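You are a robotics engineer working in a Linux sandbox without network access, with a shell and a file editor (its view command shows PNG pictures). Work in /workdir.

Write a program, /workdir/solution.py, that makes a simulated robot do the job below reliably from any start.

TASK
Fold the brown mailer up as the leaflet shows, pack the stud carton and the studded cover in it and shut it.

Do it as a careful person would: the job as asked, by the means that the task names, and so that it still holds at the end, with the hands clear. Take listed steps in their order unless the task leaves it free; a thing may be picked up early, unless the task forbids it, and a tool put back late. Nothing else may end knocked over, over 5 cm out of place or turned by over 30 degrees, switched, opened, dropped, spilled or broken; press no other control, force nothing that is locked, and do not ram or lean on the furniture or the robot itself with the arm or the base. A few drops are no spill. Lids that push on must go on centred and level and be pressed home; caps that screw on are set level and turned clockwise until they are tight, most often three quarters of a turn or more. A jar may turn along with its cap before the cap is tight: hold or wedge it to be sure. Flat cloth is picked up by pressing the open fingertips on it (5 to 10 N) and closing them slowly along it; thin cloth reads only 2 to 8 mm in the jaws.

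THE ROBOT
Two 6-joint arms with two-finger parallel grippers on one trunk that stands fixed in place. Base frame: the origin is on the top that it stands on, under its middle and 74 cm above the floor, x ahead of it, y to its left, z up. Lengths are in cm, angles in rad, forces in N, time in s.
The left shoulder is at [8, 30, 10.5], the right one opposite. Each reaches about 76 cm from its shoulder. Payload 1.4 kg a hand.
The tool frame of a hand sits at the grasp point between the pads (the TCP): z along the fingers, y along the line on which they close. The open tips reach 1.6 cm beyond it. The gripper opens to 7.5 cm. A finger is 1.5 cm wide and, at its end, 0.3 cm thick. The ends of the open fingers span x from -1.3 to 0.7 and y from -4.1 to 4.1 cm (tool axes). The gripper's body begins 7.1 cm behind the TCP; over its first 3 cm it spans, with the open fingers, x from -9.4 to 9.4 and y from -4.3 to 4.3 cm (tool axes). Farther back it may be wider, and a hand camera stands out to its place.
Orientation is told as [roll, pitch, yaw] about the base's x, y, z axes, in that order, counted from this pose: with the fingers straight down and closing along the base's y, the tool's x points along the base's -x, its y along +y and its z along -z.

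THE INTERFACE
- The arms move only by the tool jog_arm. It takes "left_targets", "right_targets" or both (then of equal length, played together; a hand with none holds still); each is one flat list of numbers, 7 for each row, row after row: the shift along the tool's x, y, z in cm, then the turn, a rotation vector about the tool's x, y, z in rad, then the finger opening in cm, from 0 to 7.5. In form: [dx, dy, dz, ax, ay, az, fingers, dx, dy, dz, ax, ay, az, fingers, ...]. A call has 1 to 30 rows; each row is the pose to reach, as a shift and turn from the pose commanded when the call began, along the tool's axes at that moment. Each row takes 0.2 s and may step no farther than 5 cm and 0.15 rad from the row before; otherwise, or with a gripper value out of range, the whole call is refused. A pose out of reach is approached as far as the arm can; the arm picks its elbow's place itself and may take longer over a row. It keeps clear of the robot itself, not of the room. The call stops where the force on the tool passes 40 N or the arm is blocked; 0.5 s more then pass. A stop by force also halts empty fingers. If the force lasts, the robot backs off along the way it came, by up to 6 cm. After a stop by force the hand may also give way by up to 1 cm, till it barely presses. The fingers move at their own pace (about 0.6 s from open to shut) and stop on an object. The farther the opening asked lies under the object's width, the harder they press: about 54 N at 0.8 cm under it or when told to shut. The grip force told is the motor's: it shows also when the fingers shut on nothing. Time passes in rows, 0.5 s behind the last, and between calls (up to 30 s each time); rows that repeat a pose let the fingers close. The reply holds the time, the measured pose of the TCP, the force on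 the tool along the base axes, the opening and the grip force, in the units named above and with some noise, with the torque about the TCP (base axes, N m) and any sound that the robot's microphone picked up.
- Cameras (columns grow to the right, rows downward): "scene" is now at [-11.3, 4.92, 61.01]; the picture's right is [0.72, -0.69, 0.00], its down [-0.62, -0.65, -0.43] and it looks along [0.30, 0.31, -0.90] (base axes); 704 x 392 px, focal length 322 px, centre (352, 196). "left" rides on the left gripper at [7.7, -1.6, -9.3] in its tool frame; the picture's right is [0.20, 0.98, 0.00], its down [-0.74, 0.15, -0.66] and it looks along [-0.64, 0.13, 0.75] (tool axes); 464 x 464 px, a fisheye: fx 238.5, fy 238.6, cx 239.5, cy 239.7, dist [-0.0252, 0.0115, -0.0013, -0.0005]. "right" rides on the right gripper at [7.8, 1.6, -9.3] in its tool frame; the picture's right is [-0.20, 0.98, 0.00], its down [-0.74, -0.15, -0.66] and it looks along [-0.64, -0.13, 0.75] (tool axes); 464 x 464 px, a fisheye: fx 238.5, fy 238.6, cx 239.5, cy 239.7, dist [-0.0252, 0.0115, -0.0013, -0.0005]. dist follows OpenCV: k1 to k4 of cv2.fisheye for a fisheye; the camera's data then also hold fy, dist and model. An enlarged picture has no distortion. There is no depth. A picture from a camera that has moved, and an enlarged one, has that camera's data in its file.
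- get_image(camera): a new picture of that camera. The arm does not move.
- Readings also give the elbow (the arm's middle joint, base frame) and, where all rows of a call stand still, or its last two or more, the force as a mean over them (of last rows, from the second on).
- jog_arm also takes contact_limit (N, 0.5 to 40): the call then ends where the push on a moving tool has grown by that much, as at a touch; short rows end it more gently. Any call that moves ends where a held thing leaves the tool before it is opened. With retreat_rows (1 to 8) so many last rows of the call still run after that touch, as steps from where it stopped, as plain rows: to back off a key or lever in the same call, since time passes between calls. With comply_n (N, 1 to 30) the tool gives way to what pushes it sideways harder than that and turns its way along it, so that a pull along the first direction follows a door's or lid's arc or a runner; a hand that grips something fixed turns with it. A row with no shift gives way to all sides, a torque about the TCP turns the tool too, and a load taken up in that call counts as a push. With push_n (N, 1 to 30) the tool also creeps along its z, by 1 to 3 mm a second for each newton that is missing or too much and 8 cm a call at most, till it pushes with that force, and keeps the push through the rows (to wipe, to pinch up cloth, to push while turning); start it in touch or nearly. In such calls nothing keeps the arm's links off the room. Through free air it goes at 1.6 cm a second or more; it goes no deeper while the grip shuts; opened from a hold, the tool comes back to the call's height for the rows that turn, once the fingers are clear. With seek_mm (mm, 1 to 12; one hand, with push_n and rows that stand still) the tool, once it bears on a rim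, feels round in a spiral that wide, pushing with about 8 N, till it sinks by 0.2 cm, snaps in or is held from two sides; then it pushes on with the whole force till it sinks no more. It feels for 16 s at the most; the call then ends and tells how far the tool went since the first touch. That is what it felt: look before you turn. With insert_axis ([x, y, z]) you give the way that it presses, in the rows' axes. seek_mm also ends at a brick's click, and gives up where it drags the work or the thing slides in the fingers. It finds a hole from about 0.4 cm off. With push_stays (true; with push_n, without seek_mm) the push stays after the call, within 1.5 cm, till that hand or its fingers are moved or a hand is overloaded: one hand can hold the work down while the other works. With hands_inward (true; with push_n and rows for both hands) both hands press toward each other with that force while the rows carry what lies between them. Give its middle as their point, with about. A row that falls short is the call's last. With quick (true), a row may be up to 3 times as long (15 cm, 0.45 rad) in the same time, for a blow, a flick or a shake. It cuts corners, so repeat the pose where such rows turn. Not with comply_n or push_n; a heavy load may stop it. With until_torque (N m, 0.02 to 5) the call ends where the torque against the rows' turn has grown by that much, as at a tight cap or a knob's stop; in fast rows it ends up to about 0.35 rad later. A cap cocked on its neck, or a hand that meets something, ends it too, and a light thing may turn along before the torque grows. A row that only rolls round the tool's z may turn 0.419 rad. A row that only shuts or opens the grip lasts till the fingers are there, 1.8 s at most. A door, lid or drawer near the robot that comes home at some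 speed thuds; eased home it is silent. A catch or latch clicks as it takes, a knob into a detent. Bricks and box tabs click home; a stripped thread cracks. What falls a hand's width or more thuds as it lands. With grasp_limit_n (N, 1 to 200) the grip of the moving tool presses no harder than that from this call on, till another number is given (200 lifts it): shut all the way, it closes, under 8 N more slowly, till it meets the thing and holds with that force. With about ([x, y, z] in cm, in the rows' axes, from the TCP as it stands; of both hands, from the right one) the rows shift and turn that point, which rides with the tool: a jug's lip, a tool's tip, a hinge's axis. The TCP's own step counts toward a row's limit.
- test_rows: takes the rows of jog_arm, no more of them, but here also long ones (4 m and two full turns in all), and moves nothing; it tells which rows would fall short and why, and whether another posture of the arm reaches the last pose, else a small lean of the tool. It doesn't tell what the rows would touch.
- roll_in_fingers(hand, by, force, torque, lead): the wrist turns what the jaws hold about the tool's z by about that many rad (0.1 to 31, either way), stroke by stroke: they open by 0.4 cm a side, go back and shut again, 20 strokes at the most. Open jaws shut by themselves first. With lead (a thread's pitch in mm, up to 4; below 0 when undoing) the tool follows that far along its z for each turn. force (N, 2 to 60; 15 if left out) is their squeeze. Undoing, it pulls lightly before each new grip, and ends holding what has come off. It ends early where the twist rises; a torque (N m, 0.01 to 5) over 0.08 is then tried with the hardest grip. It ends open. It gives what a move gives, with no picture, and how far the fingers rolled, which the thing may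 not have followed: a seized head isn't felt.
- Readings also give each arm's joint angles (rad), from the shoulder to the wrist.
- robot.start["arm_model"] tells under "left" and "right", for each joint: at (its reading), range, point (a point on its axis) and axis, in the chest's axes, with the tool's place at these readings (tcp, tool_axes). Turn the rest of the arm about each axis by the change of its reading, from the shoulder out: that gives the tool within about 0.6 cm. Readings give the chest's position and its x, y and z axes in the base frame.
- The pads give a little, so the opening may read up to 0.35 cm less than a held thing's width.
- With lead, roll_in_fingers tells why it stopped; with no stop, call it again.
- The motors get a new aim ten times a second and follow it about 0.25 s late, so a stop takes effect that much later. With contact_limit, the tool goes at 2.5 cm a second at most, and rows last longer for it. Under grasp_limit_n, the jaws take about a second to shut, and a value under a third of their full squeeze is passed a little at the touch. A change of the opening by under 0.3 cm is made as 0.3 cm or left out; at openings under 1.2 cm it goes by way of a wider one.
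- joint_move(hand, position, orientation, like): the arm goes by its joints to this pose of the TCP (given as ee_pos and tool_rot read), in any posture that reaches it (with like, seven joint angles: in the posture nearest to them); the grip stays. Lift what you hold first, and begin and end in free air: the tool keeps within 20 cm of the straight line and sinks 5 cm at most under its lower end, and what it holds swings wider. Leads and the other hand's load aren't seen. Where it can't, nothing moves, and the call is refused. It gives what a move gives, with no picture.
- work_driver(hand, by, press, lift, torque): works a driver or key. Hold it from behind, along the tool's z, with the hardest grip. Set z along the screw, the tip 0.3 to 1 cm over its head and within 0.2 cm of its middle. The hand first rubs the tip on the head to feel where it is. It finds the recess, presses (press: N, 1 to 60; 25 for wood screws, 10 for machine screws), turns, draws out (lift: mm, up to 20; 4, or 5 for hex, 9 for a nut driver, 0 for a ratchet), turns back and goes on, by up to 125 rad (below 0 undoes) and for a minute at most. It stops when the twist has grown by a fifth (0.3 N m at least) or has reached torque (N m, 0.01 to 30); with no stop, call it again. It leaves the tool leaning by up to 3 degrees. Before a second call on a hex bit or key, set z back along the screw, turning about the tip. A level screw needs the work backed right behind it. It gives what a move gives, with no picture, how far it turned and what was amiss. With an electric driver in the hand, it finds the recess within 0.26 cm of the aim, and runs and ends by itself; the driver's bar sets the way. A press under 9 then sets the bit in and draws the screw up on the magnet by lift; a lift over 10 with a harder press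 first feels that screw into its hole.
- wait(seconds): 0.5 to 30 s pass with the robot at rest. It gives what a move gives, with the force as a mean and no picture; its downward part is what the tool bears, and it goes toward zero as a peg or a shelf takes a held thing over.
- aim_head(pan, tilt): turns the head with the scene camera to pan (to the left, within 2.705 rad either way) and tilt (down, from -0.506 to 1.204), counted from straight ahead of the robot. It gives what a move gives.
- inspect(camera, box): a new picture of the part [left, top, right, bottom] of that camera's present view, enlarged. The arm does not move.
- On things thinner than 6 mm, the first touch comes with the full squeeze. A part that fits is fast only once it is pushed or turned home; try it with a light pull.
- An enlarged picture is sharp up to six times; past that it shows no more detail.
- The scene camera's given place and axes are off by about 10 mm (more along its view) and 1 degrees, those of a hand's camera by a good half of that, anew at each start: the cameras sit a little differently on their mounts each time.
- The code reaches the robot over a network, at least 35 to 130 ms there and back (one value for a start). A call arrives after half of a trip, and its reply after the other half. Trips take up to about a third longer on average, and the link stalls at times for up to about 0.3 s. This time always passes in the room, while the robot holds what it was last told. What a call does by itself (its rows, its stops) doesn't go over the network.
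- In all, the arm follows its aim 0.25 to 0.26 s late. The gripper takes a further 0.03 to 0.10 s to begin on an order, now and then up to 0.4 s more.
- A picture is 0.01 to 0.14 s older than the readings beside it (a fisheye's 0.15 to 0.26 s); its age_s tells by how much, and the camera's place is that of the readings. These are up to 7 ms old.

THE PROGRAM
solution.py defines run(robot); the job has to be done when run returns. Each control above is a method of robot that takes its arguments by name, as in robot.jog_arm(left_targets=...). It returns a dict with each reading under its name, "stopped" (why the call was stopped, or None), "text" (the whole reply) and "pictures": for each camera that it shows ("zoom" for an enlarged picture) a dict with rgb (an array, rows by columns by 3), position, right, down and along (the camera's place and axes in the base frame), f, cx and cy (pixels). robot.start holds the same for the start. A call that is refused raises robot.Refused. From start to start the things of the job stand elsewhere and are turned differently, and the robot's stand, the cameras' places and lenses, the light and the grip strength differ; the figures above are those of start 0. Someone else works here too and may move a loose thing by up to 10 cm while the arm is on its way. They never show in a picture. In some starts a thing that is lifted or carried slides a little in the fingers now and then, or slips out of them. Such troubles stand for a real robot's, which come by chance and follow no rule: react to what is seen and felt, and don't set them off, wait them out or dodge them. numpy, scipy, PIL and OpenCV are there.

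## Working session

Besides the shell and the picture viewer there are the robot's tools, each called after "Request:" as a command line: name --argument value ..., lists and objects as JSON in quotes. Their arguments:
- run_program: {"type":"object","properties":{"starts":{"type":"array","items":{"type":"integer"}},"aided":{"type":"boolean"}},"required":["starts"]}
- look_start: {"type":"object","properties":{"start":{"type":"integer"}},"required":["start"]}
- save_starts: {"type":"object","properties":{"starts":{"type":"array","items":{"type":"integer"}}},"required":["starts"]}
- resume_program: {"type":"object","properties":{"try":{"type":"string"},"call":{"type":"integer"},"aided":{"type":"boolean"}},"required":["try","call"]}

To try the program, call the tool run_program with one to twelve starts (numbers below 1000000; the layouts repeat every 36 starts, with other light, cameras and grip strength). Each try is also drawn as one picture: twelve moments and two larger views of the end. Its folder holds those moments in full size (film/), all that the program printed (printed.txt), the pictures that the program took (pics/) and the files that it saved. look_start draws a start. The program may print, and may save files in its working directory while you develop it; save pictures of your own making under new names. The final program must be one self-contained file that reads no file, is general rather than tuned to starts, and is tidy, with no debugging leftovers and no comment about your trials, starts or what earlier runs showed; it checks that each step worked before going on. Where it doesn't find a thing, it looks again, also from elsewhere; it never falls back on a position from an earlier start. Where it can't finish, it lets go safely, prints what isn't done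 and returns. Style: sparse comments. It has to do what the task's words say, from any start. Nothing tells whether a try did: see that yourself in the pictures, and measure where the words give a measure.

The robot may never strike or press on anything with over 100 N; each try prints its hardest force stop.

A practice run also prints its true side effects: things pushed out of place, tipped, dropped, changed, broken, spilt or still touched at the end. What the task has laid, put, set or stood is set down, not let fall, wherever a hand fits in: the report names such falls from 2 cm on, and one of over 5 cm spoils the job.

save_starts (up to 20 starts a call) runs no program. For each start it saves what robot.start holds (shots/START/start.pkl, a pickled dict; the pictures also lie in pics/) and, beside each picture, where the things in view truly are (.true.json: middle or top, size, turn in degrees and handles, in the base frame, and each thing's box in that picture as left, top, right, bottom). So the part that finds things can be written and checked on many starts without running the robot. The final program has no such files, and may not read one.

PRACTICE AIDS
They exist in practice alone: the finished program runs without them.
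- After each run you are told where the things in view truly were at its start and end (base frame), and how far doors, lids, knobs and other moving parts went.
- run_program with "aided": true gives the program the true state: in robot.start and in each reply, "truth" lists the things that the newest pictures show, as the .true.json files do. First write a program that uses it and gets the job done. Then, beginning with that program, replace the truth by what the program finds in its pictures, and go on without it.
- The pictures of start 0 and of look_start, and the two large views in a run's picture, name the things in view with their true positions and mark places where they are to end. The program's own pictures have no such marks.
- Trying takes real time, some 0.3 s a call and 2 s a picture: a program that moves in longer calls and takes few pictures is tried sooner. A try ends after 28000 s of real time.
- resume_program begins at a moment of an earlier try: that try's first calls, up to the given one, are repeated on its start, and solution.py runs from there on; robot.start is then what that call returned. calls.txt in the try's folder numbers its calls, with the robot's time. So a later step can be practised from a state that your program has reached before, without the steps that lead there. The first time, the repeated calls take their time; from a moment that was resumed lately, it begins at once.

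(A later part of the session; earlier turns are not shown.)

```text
truly, at the start (base frame, cm): brown mailer middle [17.2, 2.7, 0.2], turned 125.0 degrees; stud carton middle [25.6, 35.0, 1.0], turned -15.0 degrees; brown mailer inside top [16.9, 2.4, 0.3], turned 125.0 degrees; studded cover middle [18.9, 45.4, 0.9], turned -97.0 degrees; brown mailer left inner wall middle [28.9, -14.3, 0.2], turned to 0.0 degrees (shut 90.0, open 0.0); brown mailer left wall top middle [27.0, -11.6, 0.2], turned to 0.0 degrees (shut 90.0, open 0.0); brown mailer left outer wall middle [25.1, -8.8, 0.2], turned to 0.0 degrees (shut 90.0, open 0.0); brown mailer left front ear middle [32.2, -3.1, 0.2], turned to -0.0 degrees (shut 90.0, open 0.0); brown mailer left back ear middle [17.2, -13.4, 0.2], turned to 0.0 degrees (shut 90.0, open 0.0); brown mailer left lid wing middle [8.9, -17.6, 0.2], turned to 0.0 degrees (shut 90.0, open 0.0); brown mailer front wall middle [24.8, 7.9, 0.2], turned to 0.0 degrees (shut 90.0, open 0.0); brown mailer back wall middle [9.6, -2.6, 0.2], turned to -0.0 degrees (shut 90.0, open 0.0)
truly, at the end (base frame, cm): brown mailer middle [15.4, -9.3, 0.2], turned -57.0 degrees; stud carton middle [18.5, -12.5, 1.3], turned -146.0 degrees; studded cover middle [14.5, -5.2, 1.2], turned -147.0 degrees; brown mailer right wall top middle [21.1, -18.1, 6.3], turned to 77.7 degrees (shut 90.0, open 0.0); brown mailer right outer wall middle [21.3, -18.4, 3.2], turned to 89.7 degrees (shut 90.0, open 0.0); brown mailer right inner wall middle [20.9, -17.8, 3.4], turned to 101.4 degrees (shut 90.0, open 0.0); brown mailer tuck flap middle [13.6, -10.5, 16.9], turned to 62.1 degrees (shut 90.0, open 0.0); brown mailer front wall middle [10.2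, -12.6, 3.2], turned to 89.6 degrees (shut 90.0, open 0.0); brown mailer lid middle [18.2, -7.5, 11.6], turned to 26.0 degrees (shut 90.0, open 0.0)
truly, parts that move: brown mailer left inner wall turns from 90 (shut) to 0 (open) degrees: 0 at the start, 0 to 108.7 on the way, 97.8 at the end; brown mailer left wall top turns from 90 (shut) to 0 (open) degrees: 0 at the start, -1.3 to 99.6 on the way, 81.5 at the end; brown mailer left outer wall turns from 90 (shut) to 0 (open) degrees: 0 at the start, -4.9 to 93.9 on the way, 89.6 at the end; brown mailer left front ear turns from 90 (shut) to 0 (open) degrees: -0 at the start, -9.4 to 143.4 on the way, 89.5 at the end; brown mailer left back ear turns from 90 (shut) to 0 (open) degrees: 0 at the start, -20.9 to 145.7 on the way, 89.6 at the end; brown mailer left lid wing turns from 90 (shut) to 0 (open) degrees: 0 at the start, 0 to 153.4 on the way, 90 at the end; brown mailer front wall turns from 90 (shut) to 0 (open) degrees: 0 at the start, -0.1 to 140.7 on the way, 89.6 at the end; brown mailer back wall turns from 90 (shut) to 0 (open) degrees: -0 at the start, -0.7 to 138.5 on the way, 91.1 at the end

start 121: the program ran to its end; ended at 1170 s after 548 calls; force stops 0; side effects: none; picture: runs/093_start121/film.png
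truly, at the start (base frame, cm): brown mailer middle [21.8, 1.4, 0.2], turned 79.0 degrees; stud carton middle [9.1, 60.9, 1.0], turned -2.0 degrees; brown mailer inside top [21.4, 1.5, 0.3], turned 79.0 degrees; studded cover middle [19.3, 36.6, 0.9], turned -129.0 degrees; brown mailer left front ear middle [28.2, -13.3, 0.2], turned to -0.0 degrees (shut 90.0, open 0.0); brown mailer left inner wall middle [17.9, -18.8, 0.2], turned to 0.0 degrees (shut 90.0, open 0.0); brown mailer left wall top middle [18.6, -15.6, 0.2], turned to 0.0 degrees (shut 90.0, open 0.0); brown mailer left outer wall middle [19.2, -12.2, 0.2], turned to 0.0 degrees (shut 90.0, open 0.0); brown mailer front wall middle [30.8, -0.3, 0.2], turned to 0.0 degrees (shut 90.0, open 0.0); brown mailer left back ear middle [10.4, -9.9, 0.2], turned to 0.0 degrees (shut 90.0, open 0.0); brown mailer right inner wall middle [25.6, 21.7, 0.2], turned to 0.0 degrees (shut 90.0, open 0.0); brown mailer back wall middle [12.7, 3.1, 0.2], turned to -0.0 degrees (shut 90.0, open 0.0); brown mailer right front ear middle [33.2, 12.7, 0.2], turned to -0.0 degrees (shut 90.0, open 0.0); brown mailer right wall top middle [25.0, 18.4, 0.2], turned to 0.0 degrees (shut 90.0, open 0.0)
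truly, at the end (base frame, cm): brown mailer middle [29.7, -7.0, 0.2], turned -81.0 degrees; studded cover middle [28.7, -2.9, 1.2], turned -169.0 degrees; brown mailer right wall top middle [31.3, -17.4, 6.3], turned to 79.9 degrees (shut 90.0, open 0.0); brown mailer right outer wall middle [31.4, -17.7, 3.2], turned to 89.6 degrees (shut 90.0, open 0.0); brown mailer right inner wall middle [31.3, -17.0, 3.4], turned to 99.3 degrees (shut 90.0, open 0.0); brown mailer front wall middle [23.5, -8.0, 3.2], turned to 89.1 degrees (shut 90.0, open 0.0); brown mailer tuck flap middle [23.8, -8.0, 3.1], turned to 88.6 degrees (shut 90.0, open 0.0); brown mailer lid middle [29.7, -7.0, 6.0], turned to 91.0 degrees (shut 90.0, open 0.0); brown mailer back wall middle [35.7, -6.1, 3.2], turned to 91.2 degrees (shut 90.0, open 0.0); brown mailer left wall top middle [28.0, 3.4, 6.3], turned to 81.0 degrees (shut 90.0, open 0.0); brown mailer left outer wall middle [27.9, 3.7, 3.2], turned to 89.6 degrees (shut 90.0, open 0.0); brown mailer left inner wall middle [28.0, 3.0, 3.4], turned to 98.2 degrees (shut 90.0, open 0.0); brown mailer left lid wing middle [28.1, 2.5, 3.8], turned to 91.4 degrees (shut 90.0, open 0.0)
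truly, parts that move: brown mailer left front ear turns from 90 (shut) to 0 (open) degrees: -0 at the start, -13.7 to 145.7 on the way, 89.5 at the end; brown mailer left inner wall turns from 90 (shut) to 0 (open) degrees: 0 at the start, 0 to 109.2 on the way, 98.2 at the end; brown mailer left wall top turns from 90 (shut) to 0 (open) degrees: 0 at the start, 0 to 99.5 on the way, 81 at the end; brown mailer left outer wall turns from 90 (shut) to 0 (open) degrees: 0 at the start, -5.5 to 93.8 on the way, 89.6 at the end; brown mailer front wall turns from 90 (shut) to 0 (open) degrees: 0 at the start, 0 to 142.7 on the way, 89.1 at the end; brown mailer left back ear turns from 90 (shut) to 0 (open) degrees: 0 at the start, -24.9 to 145.1 on the way, 89.6 at the end; brown mailer right inner wall turns from 90 (shut) to 0 (open) degrees: 0 at the start, 0 to 110.7 on the way, 99.3 at the end; brown mailer back wall turns from 90 (shut) to 0 (open) degrees: -0 at the start, -1 to 137.7 on the way, 91.2 at the end

start 124: the program ran to its end; ended at 1263 s after 603 calls; force stops 0; side effects: none; picture: runs/093_start124/film.png
truly, at the start (base frame, cm): brown mailer middle [26.4, -26.4, 0.2], turned 73.0 degrees; stud carton middle [16.3, 17.2, 1.0], turned -74.0 degrees; brown mailer inside top [26.1, -26.3, 0.3], turned 73.0 degrees; studded cover middle [26.8, 12.6, 0.9], turned -78.0 degrees; brown mailer front wall middle [35.2, -29.1, 0.2], turned to 0.0 degrees (shut 90.0, open 0.0); brown mailer right front ear middle [38.9, -16.4, 0.2], turned to -0.0 degrees (shut 90.0, open 0.0); brown mailer left front ear middle [31.3, -41.7, 0.2], turned to -0.0 degrees (shut 90.0, open 0.0); brown mailer right outer wall middle [30.4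, -13.1, 0.2], turned to 0.0 degrees (shut 90.0, open 0.0); brown mailer left outer wall middle [22.4, -39.7, 0.2], turned to 0.0 degrees (shut 90.0, open 0.0); brown mailer right wall top middle [31.4, -9.9, 0.2], turned to 0.0 degrees (shut 90.0, open 0.0); brown mailer left wall top middle [21.5, -43.0, 0.2], turned to 0.0 degrees (shut 90.0, open 0.0); brown mailer back wall middle [17.6, -23.8, 0.2], turned to -0.0 degrees (shut 90.0, open 0.0); brown mailer right inner wall middle [32.4, -6.7, 0.2], turned to 0.0 degrees (shut 90.0, open 0.0); brown mailer left inner wall middle [20.5, -46.2, 0.2], turned to 0.0 degrees (shut 90.0, open 0.0); brown mailer right back ear middle [21.6, -11.1, 0.2], turned to 0.0 degrees (shut 90.0, open 0.0); brown mailer lid middle [9.0, -21.2, 0.2], turned to -0.0 degrees (shut 90.0, open 0.0)
truly, at the end (base frame, cm): brown mailer middle [15.1, -9.1, 0.2], turned -64.0 degrees; stud carton middle [17.8, -11.6, 1.3], turned -154.0 degrees; studded cover middle [15.0, -4.4, 1.2], turned 26.0 degrees; brown mailer right wall top middle [19.7, -18.5, 6.3], turned to 82.6 degrees (shut 90.0, open 0.0); brown mailer right outer wall middle [19.8, -18.8, 3.2], turned to 89.6 degrees (shut 90.0, open 0.0); brown mailer right inner wall middle [19.5, -18.2, 3.3], turned to 96.7 degrees (shut 90.0, open 0.0); brown mailer tuck flap middle [12.2, -10.5, 16.2], turned to 57.0 degrees (shut 90.0, open 0.0); brown mailer lid middle [17.6, -7.9, 11.3], turned to 32.6 degrees (shut 90.0, open 0.0); brown mailer front wall middle [9.5, -11.8, 3.2], turned to 89.7 degrees (shut 90.0, open 0.0); brown mailer back wall middle [20.6, -6.4, 3.2], turned to 90.8 degrees (shut 90.0, open 0.0)
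truly, parts that move: brown mailer front wall turns from 90 (shut) to 0 (open) degrees: 0 at the start, -0.6 to 141.5 on the way, 89.7 at the end; brown mailer right front ear turns from 90 (shut) to 0 (open) degrees: -0 at the start, -11.1 to 149.1 on the way, 89.5 at the end; brown mailer left front ear turns from 90 (shut) to 0 (open) degrees: -0 at the start, -11.1 to 147.2 on the way, 89.5 at the end; brown mailer right outer wall turns from 90 (shut) to 0 (open) degrees: 0 at the start, -0.1 to 93.5 on the way, 89.6 at the end; brown mailer left outer wall turns from 90 (shut) to 0 (open) degrees: 0 at the start, -0.7 to 93.7 on the way, 89.6 at the end; brown mailer right wall top turns from 90 (shut) to 0 (open) degrees: 0 at the start, 0 to 98.9 on the way, 82.6 at the end; brown mailer left wall top turns from 90 (shut) to 0 (open) degrees: 0 at the start, -0.1 to 99.6 on the way, 83.5 at the end; brown mailer back wall turns from 90 (shut) to 0 (open) degrees: -0 at the start, -1.2 to 138.1 on the way, 90.8 at the end

start 127: the program ran to its end; ended at 1131 s after 549 calls; force stops 0; side effects: none; picture: runs/093_start127/film.png
truly, at the start (base frame, cm): brown mailer middle [21.5, 20.4, 0.2], turned 104.0 degrees; stud carton middle [24.8, 50.9, 1.0], turned 153.0 degrees; brown mailer inside top [21.1, 20.3, 0.3], turned 104.0 degrees; studded cover middle [6.6, 61.9, 0.9], turned 128.0 degrees; brown mailer front wall middle [30.4, 22.6, 0.2], turned to 0.0 degrees (shut 90.0, open 0.0); brown mailer right front ear middle [27.1, 35.4, 0.2], turned to -0.0 degrees (shut 90.0, open 0.0); brown mailer left front ear middle [33.5, 9.7, 0.2], turned to -0.0 degrees (shut 90.0, open 0.0); brown mailer right outer wall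 middle [18.2, 33.9, 0.2], turned to 0.0 degrees (shut 90.0, open 0.0); brown mailer right wall top middle [17.4, 37.2, 0.2], turned to 0.0 degrees (shut 90.0, open 0.0); brown mailer right inner wall middle [16.6, 40.4, 0.2], turned to 0.0 degrees (shut 90.0, open 0.0); brown mailer left outer wall middle [24.8, 6.9, 0.2], turned to 0.0 degrees (shut 90.0, open 0.0); brown mailer back wall middle [12.5, 18.2, 0.2], turned to -0.0 degrees (shut 90.0, open 0.0); brown mailer left wall top middle [25.6, 3.6, 0.2], turned to 0.0 degrees (shut 90.0, open 0.0); brown mailer left inner wall middle [26.4, 0.4, 0.2], turned to 0.0 degrees (shut 90.0, open 0.0); brown mailer left back ear middle [15.8, 5.4, 0.2], turned to 0.0 degrees (shut 90.0, open 0.0); brown mailer lid middle [3.8, 16.0, 0.2], turned to -0.0 degrees (shut 90.0, open 0.0)
truly, at the end (base frame, cm): brown mailer middle [29.8, -7.0, 0.2], turned -88.0 degrees; studded cover middle [30.4, -3.0, 1.2], turned 3.0 degrees; brown mailer right wall top middle [30.1, -17.5, 6.3], turned to 80.3 degrees (shut 90.0, open 0.0); brown mailer right outer wall middle [30.1, -17.8, 3.2], turned to 89.6 degrees (shut 90.0, open 0.0); brown mailer tuck flap middle [23.7, -7.2, 11.7], turned to 66.3 degrees (shut 90.0, open 0.0); brown mailer lid middle [30.9, -6.9, 9.7], turned to 53.6 degrees (shut 90.0, open 0.0); brown mailer front wall middle [23.7, -7.2, 3.2], turned to 90.9 degrees (shut 90.0, open 0.0); brown mailer left wall top middle [29.5, 3.5, 6.3], turned to 82.0 degrees (shut 90.0, open 0.0); brown mailer left outer wall middle [29.5, 3.9, 3.2], turned to 89.6 degrees (shut 90.0, open 0.0); brown mailer left lid wing middle [29.3, 2.8, 7.9], turned to 88.9 degrees (shut 90.0, open 0.0); brown mailer left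 inner wall middle [29.5, 3.2, 3.3], turned to 97.3 degrees (shut 90.0, open 0.0)
truly, parts that move: brown mailer front wall turns from 90 (shut) to 0 (open) degrees: 0 at the start, -0.4 to 141.4 on the way, 90.9 at the end; brown mailer right front ear turns from 90 (shut) to 0 (open) degrees: -0 at the start, -10.9 to 146.1 on the way, 89.6 at the end; brown mailer left front ear turns from 90 (shut) to 0 (open) degrees: -0 at the start, -10.9 to 144.7 on the way, 89.6 at the end; brown mailer right outer wall turns from 90 (shut) to 0 (open) degrees: 0 at the start, -0.1 to 94.2 on the way, 89.6 at the end; brown mailer right wall top turns from 90 (shut) to 0 (open) degrees: 0 at the start, 0 to 99.1 on the way, 80.3 at the end; brown mailer right inner wall turns from 90 (shut) to 0 (open) degrees: 0 at the start, 0 to 111.3 on the way, 98.9 at the end; brown mailer left outer wall turns from 90 (shut) to 0 (open) degrees: 0 at the start, -7.9 to 94.2 on the way, 89.6 at the end; brown mailer back wall turns from 90 (shut) to 0 (open) degrees: -0 at the start, -0.4 to 139.2 on the way, 91.2 at the end

start 130: the program ran to its end; ended at 1243 s after 581 calls; force stops 0; side effects: none; picture: runs/093_start130/film.png
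truly, at the start (base frame, cm): brown mailer middle [24.6, -22.7, 0.2], turned 114.0 degrees; stud carton middle [26.6, 26.5, 1.0], turned 107.0 degrees; brown mailer inside top [24.2, -22.8, 0.3], turned 114.0 degrees; studded cover middle [13.6, 10.0, 0.9], turned 82.0 degrees; brown mailer left front ear middle [38.3, -31.0, 0.2], turned to -0.0 degrees (shut 90.0, open 0.0); brown mailer left outer wall middle [30.3, -35.3, 0.2], turned to 0.0 degrees (shut 90.0, open 0.0); brown mailer left wall top middle [31.7, -38.4, 0.2], turned to 0.0 degrees (shut 90.0, open 0.0); brown mailer front wall middle [32.9, -18.9, 0.2], turned to 0.0 degrees (shut 90.0, open 0.0); brown mailer left inner wall middle [33.1, -41.4, 0.2], turned to 0.0 degrees (shut 90.0, open 0.0); brown mailer left back ear middle [21.8, -38.5, 0.2], turned to 0.0 degrees (shut 90.0, open 0.0); brown mailer back wall middle [16.2, -26.5, 0.2], turned to -0.0 degrees (shut 90.0, open 0.0); brown mailer right front ear middle [27.3, -6.9, 0.2], turned to -0.0 degrees (shut 90.0, open 0.0); brown mailer right outer wall middle [18.8, -10.0, 0.2], turned to 0.0 degrees (shut 90.0, open 0.0); brown mailer left lid wing middle [12.8, -41.2, 0.2], turned to 0.0 degrees (shut 90.0, open 0.0); brown mailer right wall top middle [17.4, -6.9, 0.2], turned to 0.0 degrees (shut 90.0, open 0.0); brown mailer lid middle [8.0, -30.2, 0.2], turned to -0.0 degrees (shut 90.0, open 0.0)
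truly, at the end (base frame, cm): brown mailer middle [28.7, -6.9, 0.2], turned -85.0 degrees; studded cover middle [29.3, -2.4, 1.2], turned -176.0 degrees; brown mailer right wall top middle [29.6, -17.4, 6.3], turned to 80.9 degrees (shut 90.0, open 0.0); brown mailer right outer wall middle [29.6, -17.7, 3.2], turned to 89.6 degrees (shut 90.0, open 0.0); brown mailer tuck flap middle [22.7, -7.4, 11.6], turned to 69.0 degrees (shut 90.0, open 0.0); brown mailer lid middle [29.8, -6.8, 9.7], turned to 53.8 degrees (shut 90.0, open 0.0); brown mailer front wall middle [22.7, -7.4, 3.2], turned to 90.9 degrees (shut 90.0, open 0.0); brown mailer back wall middle [34.8, -6.4, 3.2], turned to 91.2 degrees (shut 90.0, open 0.0); brown mailer left wall top middle [27.9, 3.5, 6.3], turned to 81.9 degrees (shut 90.0, open 0.0); brown mailer left outer wall middle [27.8, 3.9, 3.2], turned to 89.6 degrees (shut 90.0, open 0.0); brown mailer left lid wing middle [27.7, 2.7, 7.9], turned to 90.5 degrees (shut 90.0, open 0.0); brown mailer left inner wall middle [27.9, 3.2, 3.3], turned to 97.4 degrees (shut 90.0, open 0.0)
truly, parts that move: brown mailer left front ear turns from 90 (shut) to 0 (open) degrees: -0 at the start, -12.5 to 142.6 on the way, 89.6 at the end; brown mailer left outer wall turns from 90 (shut) to 0 (open) degrees: 0 at the start, -5.9 to 94 on the way, 89.6 at the end; brown mailer left wall top turns from 90 (shut) to 0 (open) degrees: 0 at the start, 0 to 99.5 on the way, 81.9 at the end; brown mailer front wall turns from 90 (shut) to 0 (open) degrees: 0 at the start, -0.2 to 142.2 on the way, 90.9 at the end; brown mailer left inner wall turns from 90 (shut) to 0 (open) degrees: 0 at the start, 0 to 103.3 on the way, 97.4 at the end; brown mailer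 left back ear turns from 90 (shut) to 0 (open) degrees: 0 at the start, -20.8 to 147.2 on the way, 89.6 at the end; brown mailer back wall turns from 90 (shut) to 0 (open) degrees: -0 at the start, -1 to 139.1 on the way, 91.2 at the end; brown mailer right front ear turns from 90 (shut) to 0 (open) degrees: -0 at the start, -12.5 to 145.6 on the way, 89.6 at the end

start 133: the program ran to its end; ended at 1153 s after 566 calls; force stops 0; side effects: none; picture: runs/093_start133/film.png
truly, at the start (base frame, cm): brown mailer middle [21.1, 2.3, 0.2], turned 63.0 degrees; stud carton middle [23.9, 33.3, 1.0], turned -125.0 degrees; brown mailer inside top [20.7, 2.5, 0.3], turned 63.0 degrees; studded cover middle [-1.2, 46.1, 0.9], turned 129.0 degrees; brown mailer right inner wall middle [30.5, 20.6, 0.2], turned to 0.0 degrees (shut 90.0, open 0.0); brown mailer right wall top middle [29.0, 17.7, 0.2], turned to 0.0 degrees (shut 90.0, open 0.0); brown mailer right outer wall middle [27.4, 14.6, 0.2], turned to 0.0 degrees (shut 90.0, open 0.0); brown mailer right front ear middle [35.2, 9.9, 0.2], turned to -0.0 degrees (shut 90.0, open 0.0); brown mailer left front ear middle [23.1, -13.6, 0.2], turned to -0.0 degrees (shut 90.0, open 0.0); brown mailer right back ear middle [19.0, 18.2, 0.2], turned to 0.0 degrees (shut 90.0, open 0.0); brown mailer front wall middle [29.2, -1.9, 0.2], turned to 0.0 degrees (shut 90.0, open 0.0); brown mailer right lid wing middle [10.2, 21.3, 0.2], turned to 0.0 degrees (shut 90.0, open 0.0); brown mailer left inner wall middle [11.7, -16.1, 0.2], turned to 0.0 degrees (shut 90.0, open 0.0); brown mailer left wall top middle [13.2, -13.1, 0.2], turned to 0.0 degrees (shut 90.0, open 0.0); brown mailer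 left outer wall middle [14.7, -10.1, 0.2], turned to 0.0 degrees (shut 90.0, open 0.0); brown mailer back wall middle [12.9, 6.5, 0.2], turned to -0.0 degrees (shut 90.0, open 0.0)
truly, at the end (base frame, cm): brown mailer middle [27.7, -7.0, 0.2], turned -81.0 degrees; studded cover middle [27.8, -2.6, 1.2], turned 11.0 degrees; brown mailer right wall top middle [29.4, -17.4, 6.3], turned to 80.6 degrees (shut 90.0, open 0.0); brown mailer right outer wall middle [29.4, -17.7, 3.2], turned to 89.6 degrees (shut 90.0, open 0.0); brown mailer right inner wall middle [29.3, -17.0, 3.4], turned to 98.6 degrees (shut 90.0, open 0.0); brown mailer lid middle [27.7, -7.0, 6.0], turned to 91.0 degrees (shut 90.0, open 0.0); brown mailer front wall middle [21.6, -8.0, 3.2], turned to 89.2 degrees (shut 90.0, open 0.0); brown mailer tuck flap middle [21.9, -8.0, 3.1], turned to 88.6 degrees (shut 90.0, open 0.0); brown mailer back wall middle [33.7, -6.0, 3.2], turned to 91.2 degrees (shut 90.0, open 0.0); brown mailer left wall top middle [26.0, 3.4, 6.3], turned to 82.3 degrees (shut 90.0, open 0.0); brown mailer left outer wall middle [25.9, 3.7, 3.2], turned to 89.6 degrees (shut 90.0, open 0.0); brown mailer left inner wall middle [26.0, 3.0, 3.3], turned to 97.0 degrees (shut 90.0, open 0.0)
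truly, parts that move: brown mailer right inner wall turns from 90 (shut) to 0 (open) degrees: 0 at the start, 0 to 100.7 on the way, 98.6 at the end; brown mailer right wall top turns from 90 (shut) to 0 (open) degrees: 0 at the start, 0 to 99.2 on the way, 80.6 at the end; brown mailer right outer wall turns from 90 (shut) to 0 (open) degrees: 0 at the start, -0.2 to 93.1 on the way, 89.6 at the end; brown mailer right front ear turns from 90 (shut) to 0 (open) degrees: -0 at the start, -10.6 to 137.4 on the way, 89.5 at the end; brown mailer left front ear turns from 90 (shut) to 0 (open) degrees: -0 at the start, -10.6 to 146.9 on the way, 89.5 at the end; brown mailer right back ear turns from 90 (shut) to 0 (open) degrees: 0 at the start, -1.1 to 144.3 on the way, 89.6 at the end; brown mailer front wall turns from 90 (shut) to 0 (open) degrees: 0 at the start, -0.5 to 141.3 on the way, 89.2 at the end; brown mailer right lid wing turns from 90 (shut) to 0 (open) degrees: 0 at the start, 0 to 153.2 on the way, 90.1 at the end

start 136: the program ran to its end; ended at 238 s after 138 calls; force stops 0; side effects: none; picture: runs/093_start136/film.png
truly, at the start (base frame, cm): brown mailer middle [24.7, -32.0, 0.2], turned 78.0 degrees; stud carton middle [16.2, 14.6, 1.0], turned 56.0 degrees; brown mailer inside top [24.3, -31.9, 0.3], turned 78.0 degrees; studded cover middle [25.3, 0.8, 0.9], turned 128.0 degrees; brown mailer front wall middle [33.7, -33.9, 0.2], turned to 0.0 degrees (shut 90.0, open 0.0); brown mailer right front ear middle [36.3, -20.9, 0.2], turned to -0.0 degrees (shut 90.0, open 0.0); brown mailer right outer wall middle [27.5, -18.4, 0.2], turned to 0.0 degrees (shut 90.0, open 0.0); brown mailer right wall top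 middle [28.2, -15.1, 0.2], turned to 0.0 degrees (shut 90.0, open 0.0); brown mailer left front ear middle [30.9, -46.8, 0.2], turned to -0.0 degrees (shut 90.0, open 0.0); brown mailer right inner wall middle [28.9, -11.8, 0.2], turned to 0.0 degrees (shut 90.0, open 0.0); brown mailer back wall middle [15.7, -30.1, 0.2], turned to -0.0 degrees (shut 90.0, open 0.0); brown mailer left outer wall middle [21.8, -45.6, 0.2], turned to 0.0 degrees (shut 90.0, open 0.0); brown mailer right back ear middle [18.5, -17.2, 0.2], turned to 0.0 degrees (shut 90.0, open 0.0); brown mailer left wall top middle [21.2, -48.9, 0.2], turned to 0.0 degrees (shut 90.0, open 0.0); brown mailer left inner wall middle [20.5, -52.2, 0.2], turned to 0.0 degrees (shut 90.0, open 0.0); brown mailer left back ear middle [13.1, -43.1, 0.2], turned to 0.0 degrees (shut 90.0, open 0.0)
truly, at the end (base frame, cm): brown mailer middle [24.7, -32.0, 0.2], turned 78.0 degrees; stud carton middle [30.8, 32.2, 1.0], turned -120.0 degrees; brown mailer inside top [24.3, -31.9, 0.3], turned 78.0 degrees; studded cover middle [21.8, 33.2, 0.9], turned 90.0 degrees; brown mailer left outer wall middle [21.8, -45.6, 0.2], turned to 0.0 degrees (shut 90.0, open 0.0); brown mailer left front ear middle [30.9, -46.8, 0.2], turned to -0.0 degrees (shut 90.0, open 0.0); brown mailer left wall top middle [21.2, -48.9, 0.2], turned to 0.0 degrees (shut 90.0, open 0.0); brown mailer left inner wall middle [20.5, -52.2, 0.2], turned to 0.0 degrees (shut 90.0, open 0.0); brown mailer left back ear middle [13.1, -43.1, 0.2], turned to 0.0 degrees (shut 90.0, open 0.0); brown mailer front wall middle [33.7, -33.9, 0.2], turned to 0.0 degrees (shut 90.0, open 0.0); brown mailer back wall middle [15.7, -30.1, 0.2],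 turned to -0.0 degrees (shut 90.0, open 0.0); brown mailer left lid wing middle [4.3, -40.0, 0.2], turned to 0.0 degrees (shut 90.0, open 0.0); brown mailer lid middle [6.8, -28.3, 0.2], turned to -0.0 degrees (shut 90.0, open 0.0); brown mailer right front ear middle [36.3, -20.9, 0.2], turned to -0.0 degrees (shut 90.0, open 0.0); brown mailer right outer wall middle [27.5, -18.4, 0.2], turned to 0.0 degrees (shut 90.0, open 0.0); brown mailer right back ear middle [18.5, -17.2, 0.2], turned to 0.0 degrees (shut 90.0, open 0.0)
truly, parts that move: brown mailer front wall turns from 90 (shut) to 0 (open) degrees: 0 at the start, 0 to 0 on the way, 0 at the end; brown mailer right front ear turns from 90 (shut) to 0 (open) degrees: -0 at the start, -0 to -0 on the way, -0 at the end; brown mailer right outer wall turns from 90 (shut) to 0 (open) degrees: 0 at the start, 0 to 0 on the way, 0 at the end; brown mailer right wall top turns from 90 (shut) to 0 (open) degrees: 0 at the start, 0 to 0 on the way, 0 at the end; brown mailer left front ear turns from 90 (shut) to 0 (open) degrees: -0 at the start, -0 to -0 on the way, -0 at the end; brown mailer right inner wall turns from 90 (shut) to 0 (open) degrees: 0 at the start, 0 to 0 on the way, 0 at the end; brown mailer back wall turns from 90 (shut) to 0 (open) degrees: -0 at the start, -0 to -0 on the way, -0 at the end; brown mailer left outer wall turns from 90 (shut) to 0 (open) degrees: 0 at the start, 0 to 0 on the way, 0 at the end

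start 139: the program ran to its end; ended at 1186 s after 573 calls; force stops 0; side effects: none; picture: runs/093_start139/film.png
truly, at the start (base frame, cm): brown mailer middle [21.8, 9.6, 0.2], turned 119.0 degrees; stud carton middle [10.9, 49.0, 1.0], turned -80.0 degrees; brown mailer inside top [21.4, 9.5, 0.3], turned 119.0 degrees; studded cover middle [27.2, 45.3, 0.9], turned -156.0 degrees; brown mailer left inner wall middle [31.8, -8.4, 0.2], turned to 0.0 degrees (shut 90.0, open 0.0); brown mailer left wall top middle [30.2, -5.4, 0.2], turned to 0.0 degrees (shut 90.0, open 0.0); brown mailer left outer wall middle [28.6, -2.5, 0.2], turned to 0.0 degrees (shut 90.0, open 0.0); brown mailer left back ear middle [20.3, -6.3, 0.2], turned to 0.0 degrees (shut 90.0, open 0.0); brown mailer right inner wall middle [11.7, 27.7, 0.2], turned to 0.0 degrees (shut 90.0, open 0.0); brown mailer left front ear middle [36.2, 2.5, 0.2], turned to -0.0 degrees (shut 90.0, open 0.0); brown mailer left lid wing middle [11.6, -9.7, 0.2], turned to 0.0 degrees (shut 90.0, open 0.0); brown mailer right wall top middle [13.4, 24.7, 0.2], turned to 0.0 degrees (shut 90.0, open 0.0); brown mailer right front ear middle [23.3, 25.6, 0.2], turned to -0.0 degrees (shut 90.0, open 0.0); brown mailer right outer wall middle [15.0, 21.8, 0.2], turned to 0.0 degrees (shut 90.0, open 0.0); brown mailer right back ear middle [7.4, 16.8, 0.2], turned to 0.0 degrees (shut 90.0, open 0.0)
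truly, at the end (base frame, cm): brown mailer middle [28.8, -7.1, 0.2], turned -91.0 degrees; studded cover middle [29.7, -3.1, 1.2], turned 178.0 degrees; brown mailer right wall top middle [28.6, -17.6, 6.3], turned to 81.0 degrees (shut 90.0, open 0.0); brown mailer right outer wall middle [28.6, -18.0, 3.2], turned to 89.6 degrees (shut 90.0, open 0.0); brown mailer right inner wall middle [28.6, -17.2, 3.4], turned to 98.3 degrees (shut 90.0, open 0.0); brown mailer lid middle [28.8, -7.1, 6.0], turned to 91.0 degrees (shut 90.0, open 0.0); brown mailer tuck flap middle [22.9, -7.0, 3.1], turned to 88.6 degrees (shut 90.0, open 0.0); brown mailer front wall middle [22.6, -7.0, 3.2], turned to 89.2 degrees (shut 90.0, open 0.0); brown mailer back wall middle [34.9, -7.2, 3.2], turned to 91.2 degrees (shut 90.0, open 0.0); brown mailer left wall top middle [29.0, 3.4, 6.3], turned to 81.6 degrees (shut 90.0, open 0.0); brown mailer left outer wall middle [29.0, 3.7, 3.2], turned to 89.6 degrees (shut 90.0, open 0.0); brown mailer left inner wall middle [29.0, 3.0, 3.4], turned to 97.7 degrees (shut 90.0, open 0.0); brown mailer left lid wing middle [29.0, 2.6, 3.8], turned to 89.1 degrees (shut 90.0, open 0.0)
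truly, parts that move: brown mailer left inner wall turns from 90 (shut) to 0 (open) degrees: 0 at the start, 0 to 107.1 on the way, 97.7 at the end; brown mailer left wall top turns from 90 (shut) to 0 (open) degrees: 0 at the start, 0 to 99.6 on the way, 81.6 at the end; brown mailer left outer wall turns from 90 (shut) to 0 (open) degrees: 0 at the start, -6.2 to 93.8 on the way, 89.6 at the end; brown mailer left back ear turns from 90 (shut) to 0 (open) degrees: 0 at the start, -24.4 to 141.7 on the way, 89.6 at the end; brown mailer right inner wall turns from 90 (shut) to 0 (open) degrees: 0 at the start, 0 to 105.7 on the way, 98.3 at the end; brown mailer left front ear turns from 90 (shut) to 0 (open) degrees: -0 at the start, -11.8 to 148.2 on the way, 89.5 at the end; brown mailer left lid wing turns from 90 (shut) to 0 (open) degrees: 0 at the start, 0 to 151.6 on the way, 89.1 at the end; brown mailer right wall top turns from 90 (shut) to 0 (open) degrees: 0 at the start, 0 to 99.1 on the way, 81 at the end

start 142: the program ran to its end; ended at 1160 s after 562 calls; force stops 0; side effects: none; picture: runs/093_start142/film.png
truly, at the start (base frame, cm): brown mailer middle [26.1, -32.3, 0.2], turned 97.0 degrees; stud carton middle [22.3, 20.5, 1.0], turned 139.0 degrees; brown mailer inside top [25.7, -32.4, 0.3], turned 97.0 degrees; studded cover middle [9.8, -10.7, 0.9], turned -130.0 degrees; brown mailer front wall middle [35.2, -31.2, 0.2], turned to 0.0 degrees (shut 90.0, open 0.0); brown mailer right front ear middle [33.5, -18.1, 0.2], turned to -0.0 degrees (shut 90.0, open 0.0); brown mailer left front ear middle [36.7, -44.4, 0.2], turned to -0.0 degrees (shut 90.0, open 0.0); brown mailer right outer wall middle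 [24.4, -18.5, 0.2], turned to 0.0 degrees (shut 90.0, open 0.0); brown mailer left outer wall middle [27.8, -46.1, 0.2], turned to 0.0 degrees (shut 90.0, open 0.0); brown mailer right wall top middle [24.0, -15.1, 0.2], turned to 0.0 degrees (shut 90.0, open 0.0); brown mailer left wall top middle [28.2, -49.5, 0.2], turned to 0.0 degrees (shut 90.0, open 0.0); brown mailer back wall middle [17.0, -33.4, 0.2], turned to -0.0 degrees (shut 90.0, open 0.0); brown mailer right inner wall middle [23.6, -11.8, 0.2], turned to 0.0 degrees (shut 90.0, open 0.0); brown mailer left inner wall middle [28.6, -52.8, 0.2], turned to 0.0 degrees (shut 90.0, open 0.0); brown mailer right back ear middle [15.5, -20.2, 0.2], turned to 0.0 degrees (shut 90.0, open 0.0); brown mailer left back ear middle [18.7, -46.5, 0.2], turned to 0.0 degrees (shut 90.0, open 0.0)
truly, at the end (base frame, cm): brown mailer middle [31.3, -6.2, 0.2], turned -86.0 degrees; studded cover middle [31.3, -2.1, 1.2], turned -176.0 degrees; brown mailer right wall top middle [32.0, -16.7, 6.3], turned to 79.1 degrees (shut 90.0, open 0.0); brown mailer right lid wing middle [31.7, -15.8, 7.9], turned to 90.8 degrees (shut 90.0, open 0.0); brown mailer right outer wall middle [32.0, -17.0, 3.2], turned to 89.7 degrees (shut 90.0, open 0.0); felt dauber middle [16.0, 82.0, 3.2], turned 90.0 degrees; brown mailer tuck flap middle [24.9, -6.6, 12.3], turned to 52.0 degrees (shut 90.0, open 0.0); brown mailer lid middle [32.4, -6.1, 9.7], turned to 54.0 degrees (shut 90.0, open 0.0); brown mailer front wall middle [25.2, -6.6, 3.2], turned to 91.0 degrees (shut 90.0, open 0.0); felt dauber middle [8.0, 82.0, 3.2], turned 90.0 degrees; brown mailer left wall top middle [30.6, 4.3, 6.3], turned to 81.2 degrees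 (shut 90.0, open 0.0); brown mailer left outer wall middle [30.6, 4.7, 3.2], turned to 89.6 degrees (shut 90.0, open 0.0); brown mailer left lid wing middle [30.4, 3.5, 7.9], turned to 89.3 degrees (shut 90.0, open 0.0); brown mailer left inner wall middle [30.6, 4.0, 3.4], turned to 98.1 degrees (shut 90.0, open 0.0)
truly, parts that move: brown mailer front wall turns from 90 (shut) to 0 (open) degrees: 0 at the start, 0 to 141.2 on the way, 91 at the end; brown mailer right front ear turns from 90 (shut) to 0 (open) degrees: -0 at the start, -10.5 to 148.4 on the way, 89.6 at the end; brown mailer left front ear turns from 90 (shut) to 0 (open) degrees: -0 at the start, -10.5 to 143.6 on the way, 89.5 at the end; brown mailer right outer wall turns from 90 (shut) to 0 (open) degrees: 0 at the start, -0.2 to 94.4 on the way, 89.7 at the end; brown mailer left outer wall turns from 90 (shut) to 0 (open) degrees: 0 at the start, -4.5 to 93.5 on the way, 89.6 at the end; brown mailer right wall top turns from 90 (shut) to 0 (open) degrees: 0 at the start, 0 to 98.6 on the way, 79.1 at the end; brown mailer left wall top turns from 90 (shut) to 0 (open) degrees: 0 at the start, 0 to 99.6 on the way, 81.2 at the end; brown mailer back wall turns from 90 (shut) to 0 (open) degrees: -0 at the start, -0.5 to 137.6 on the way, 91.2 at the end
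```

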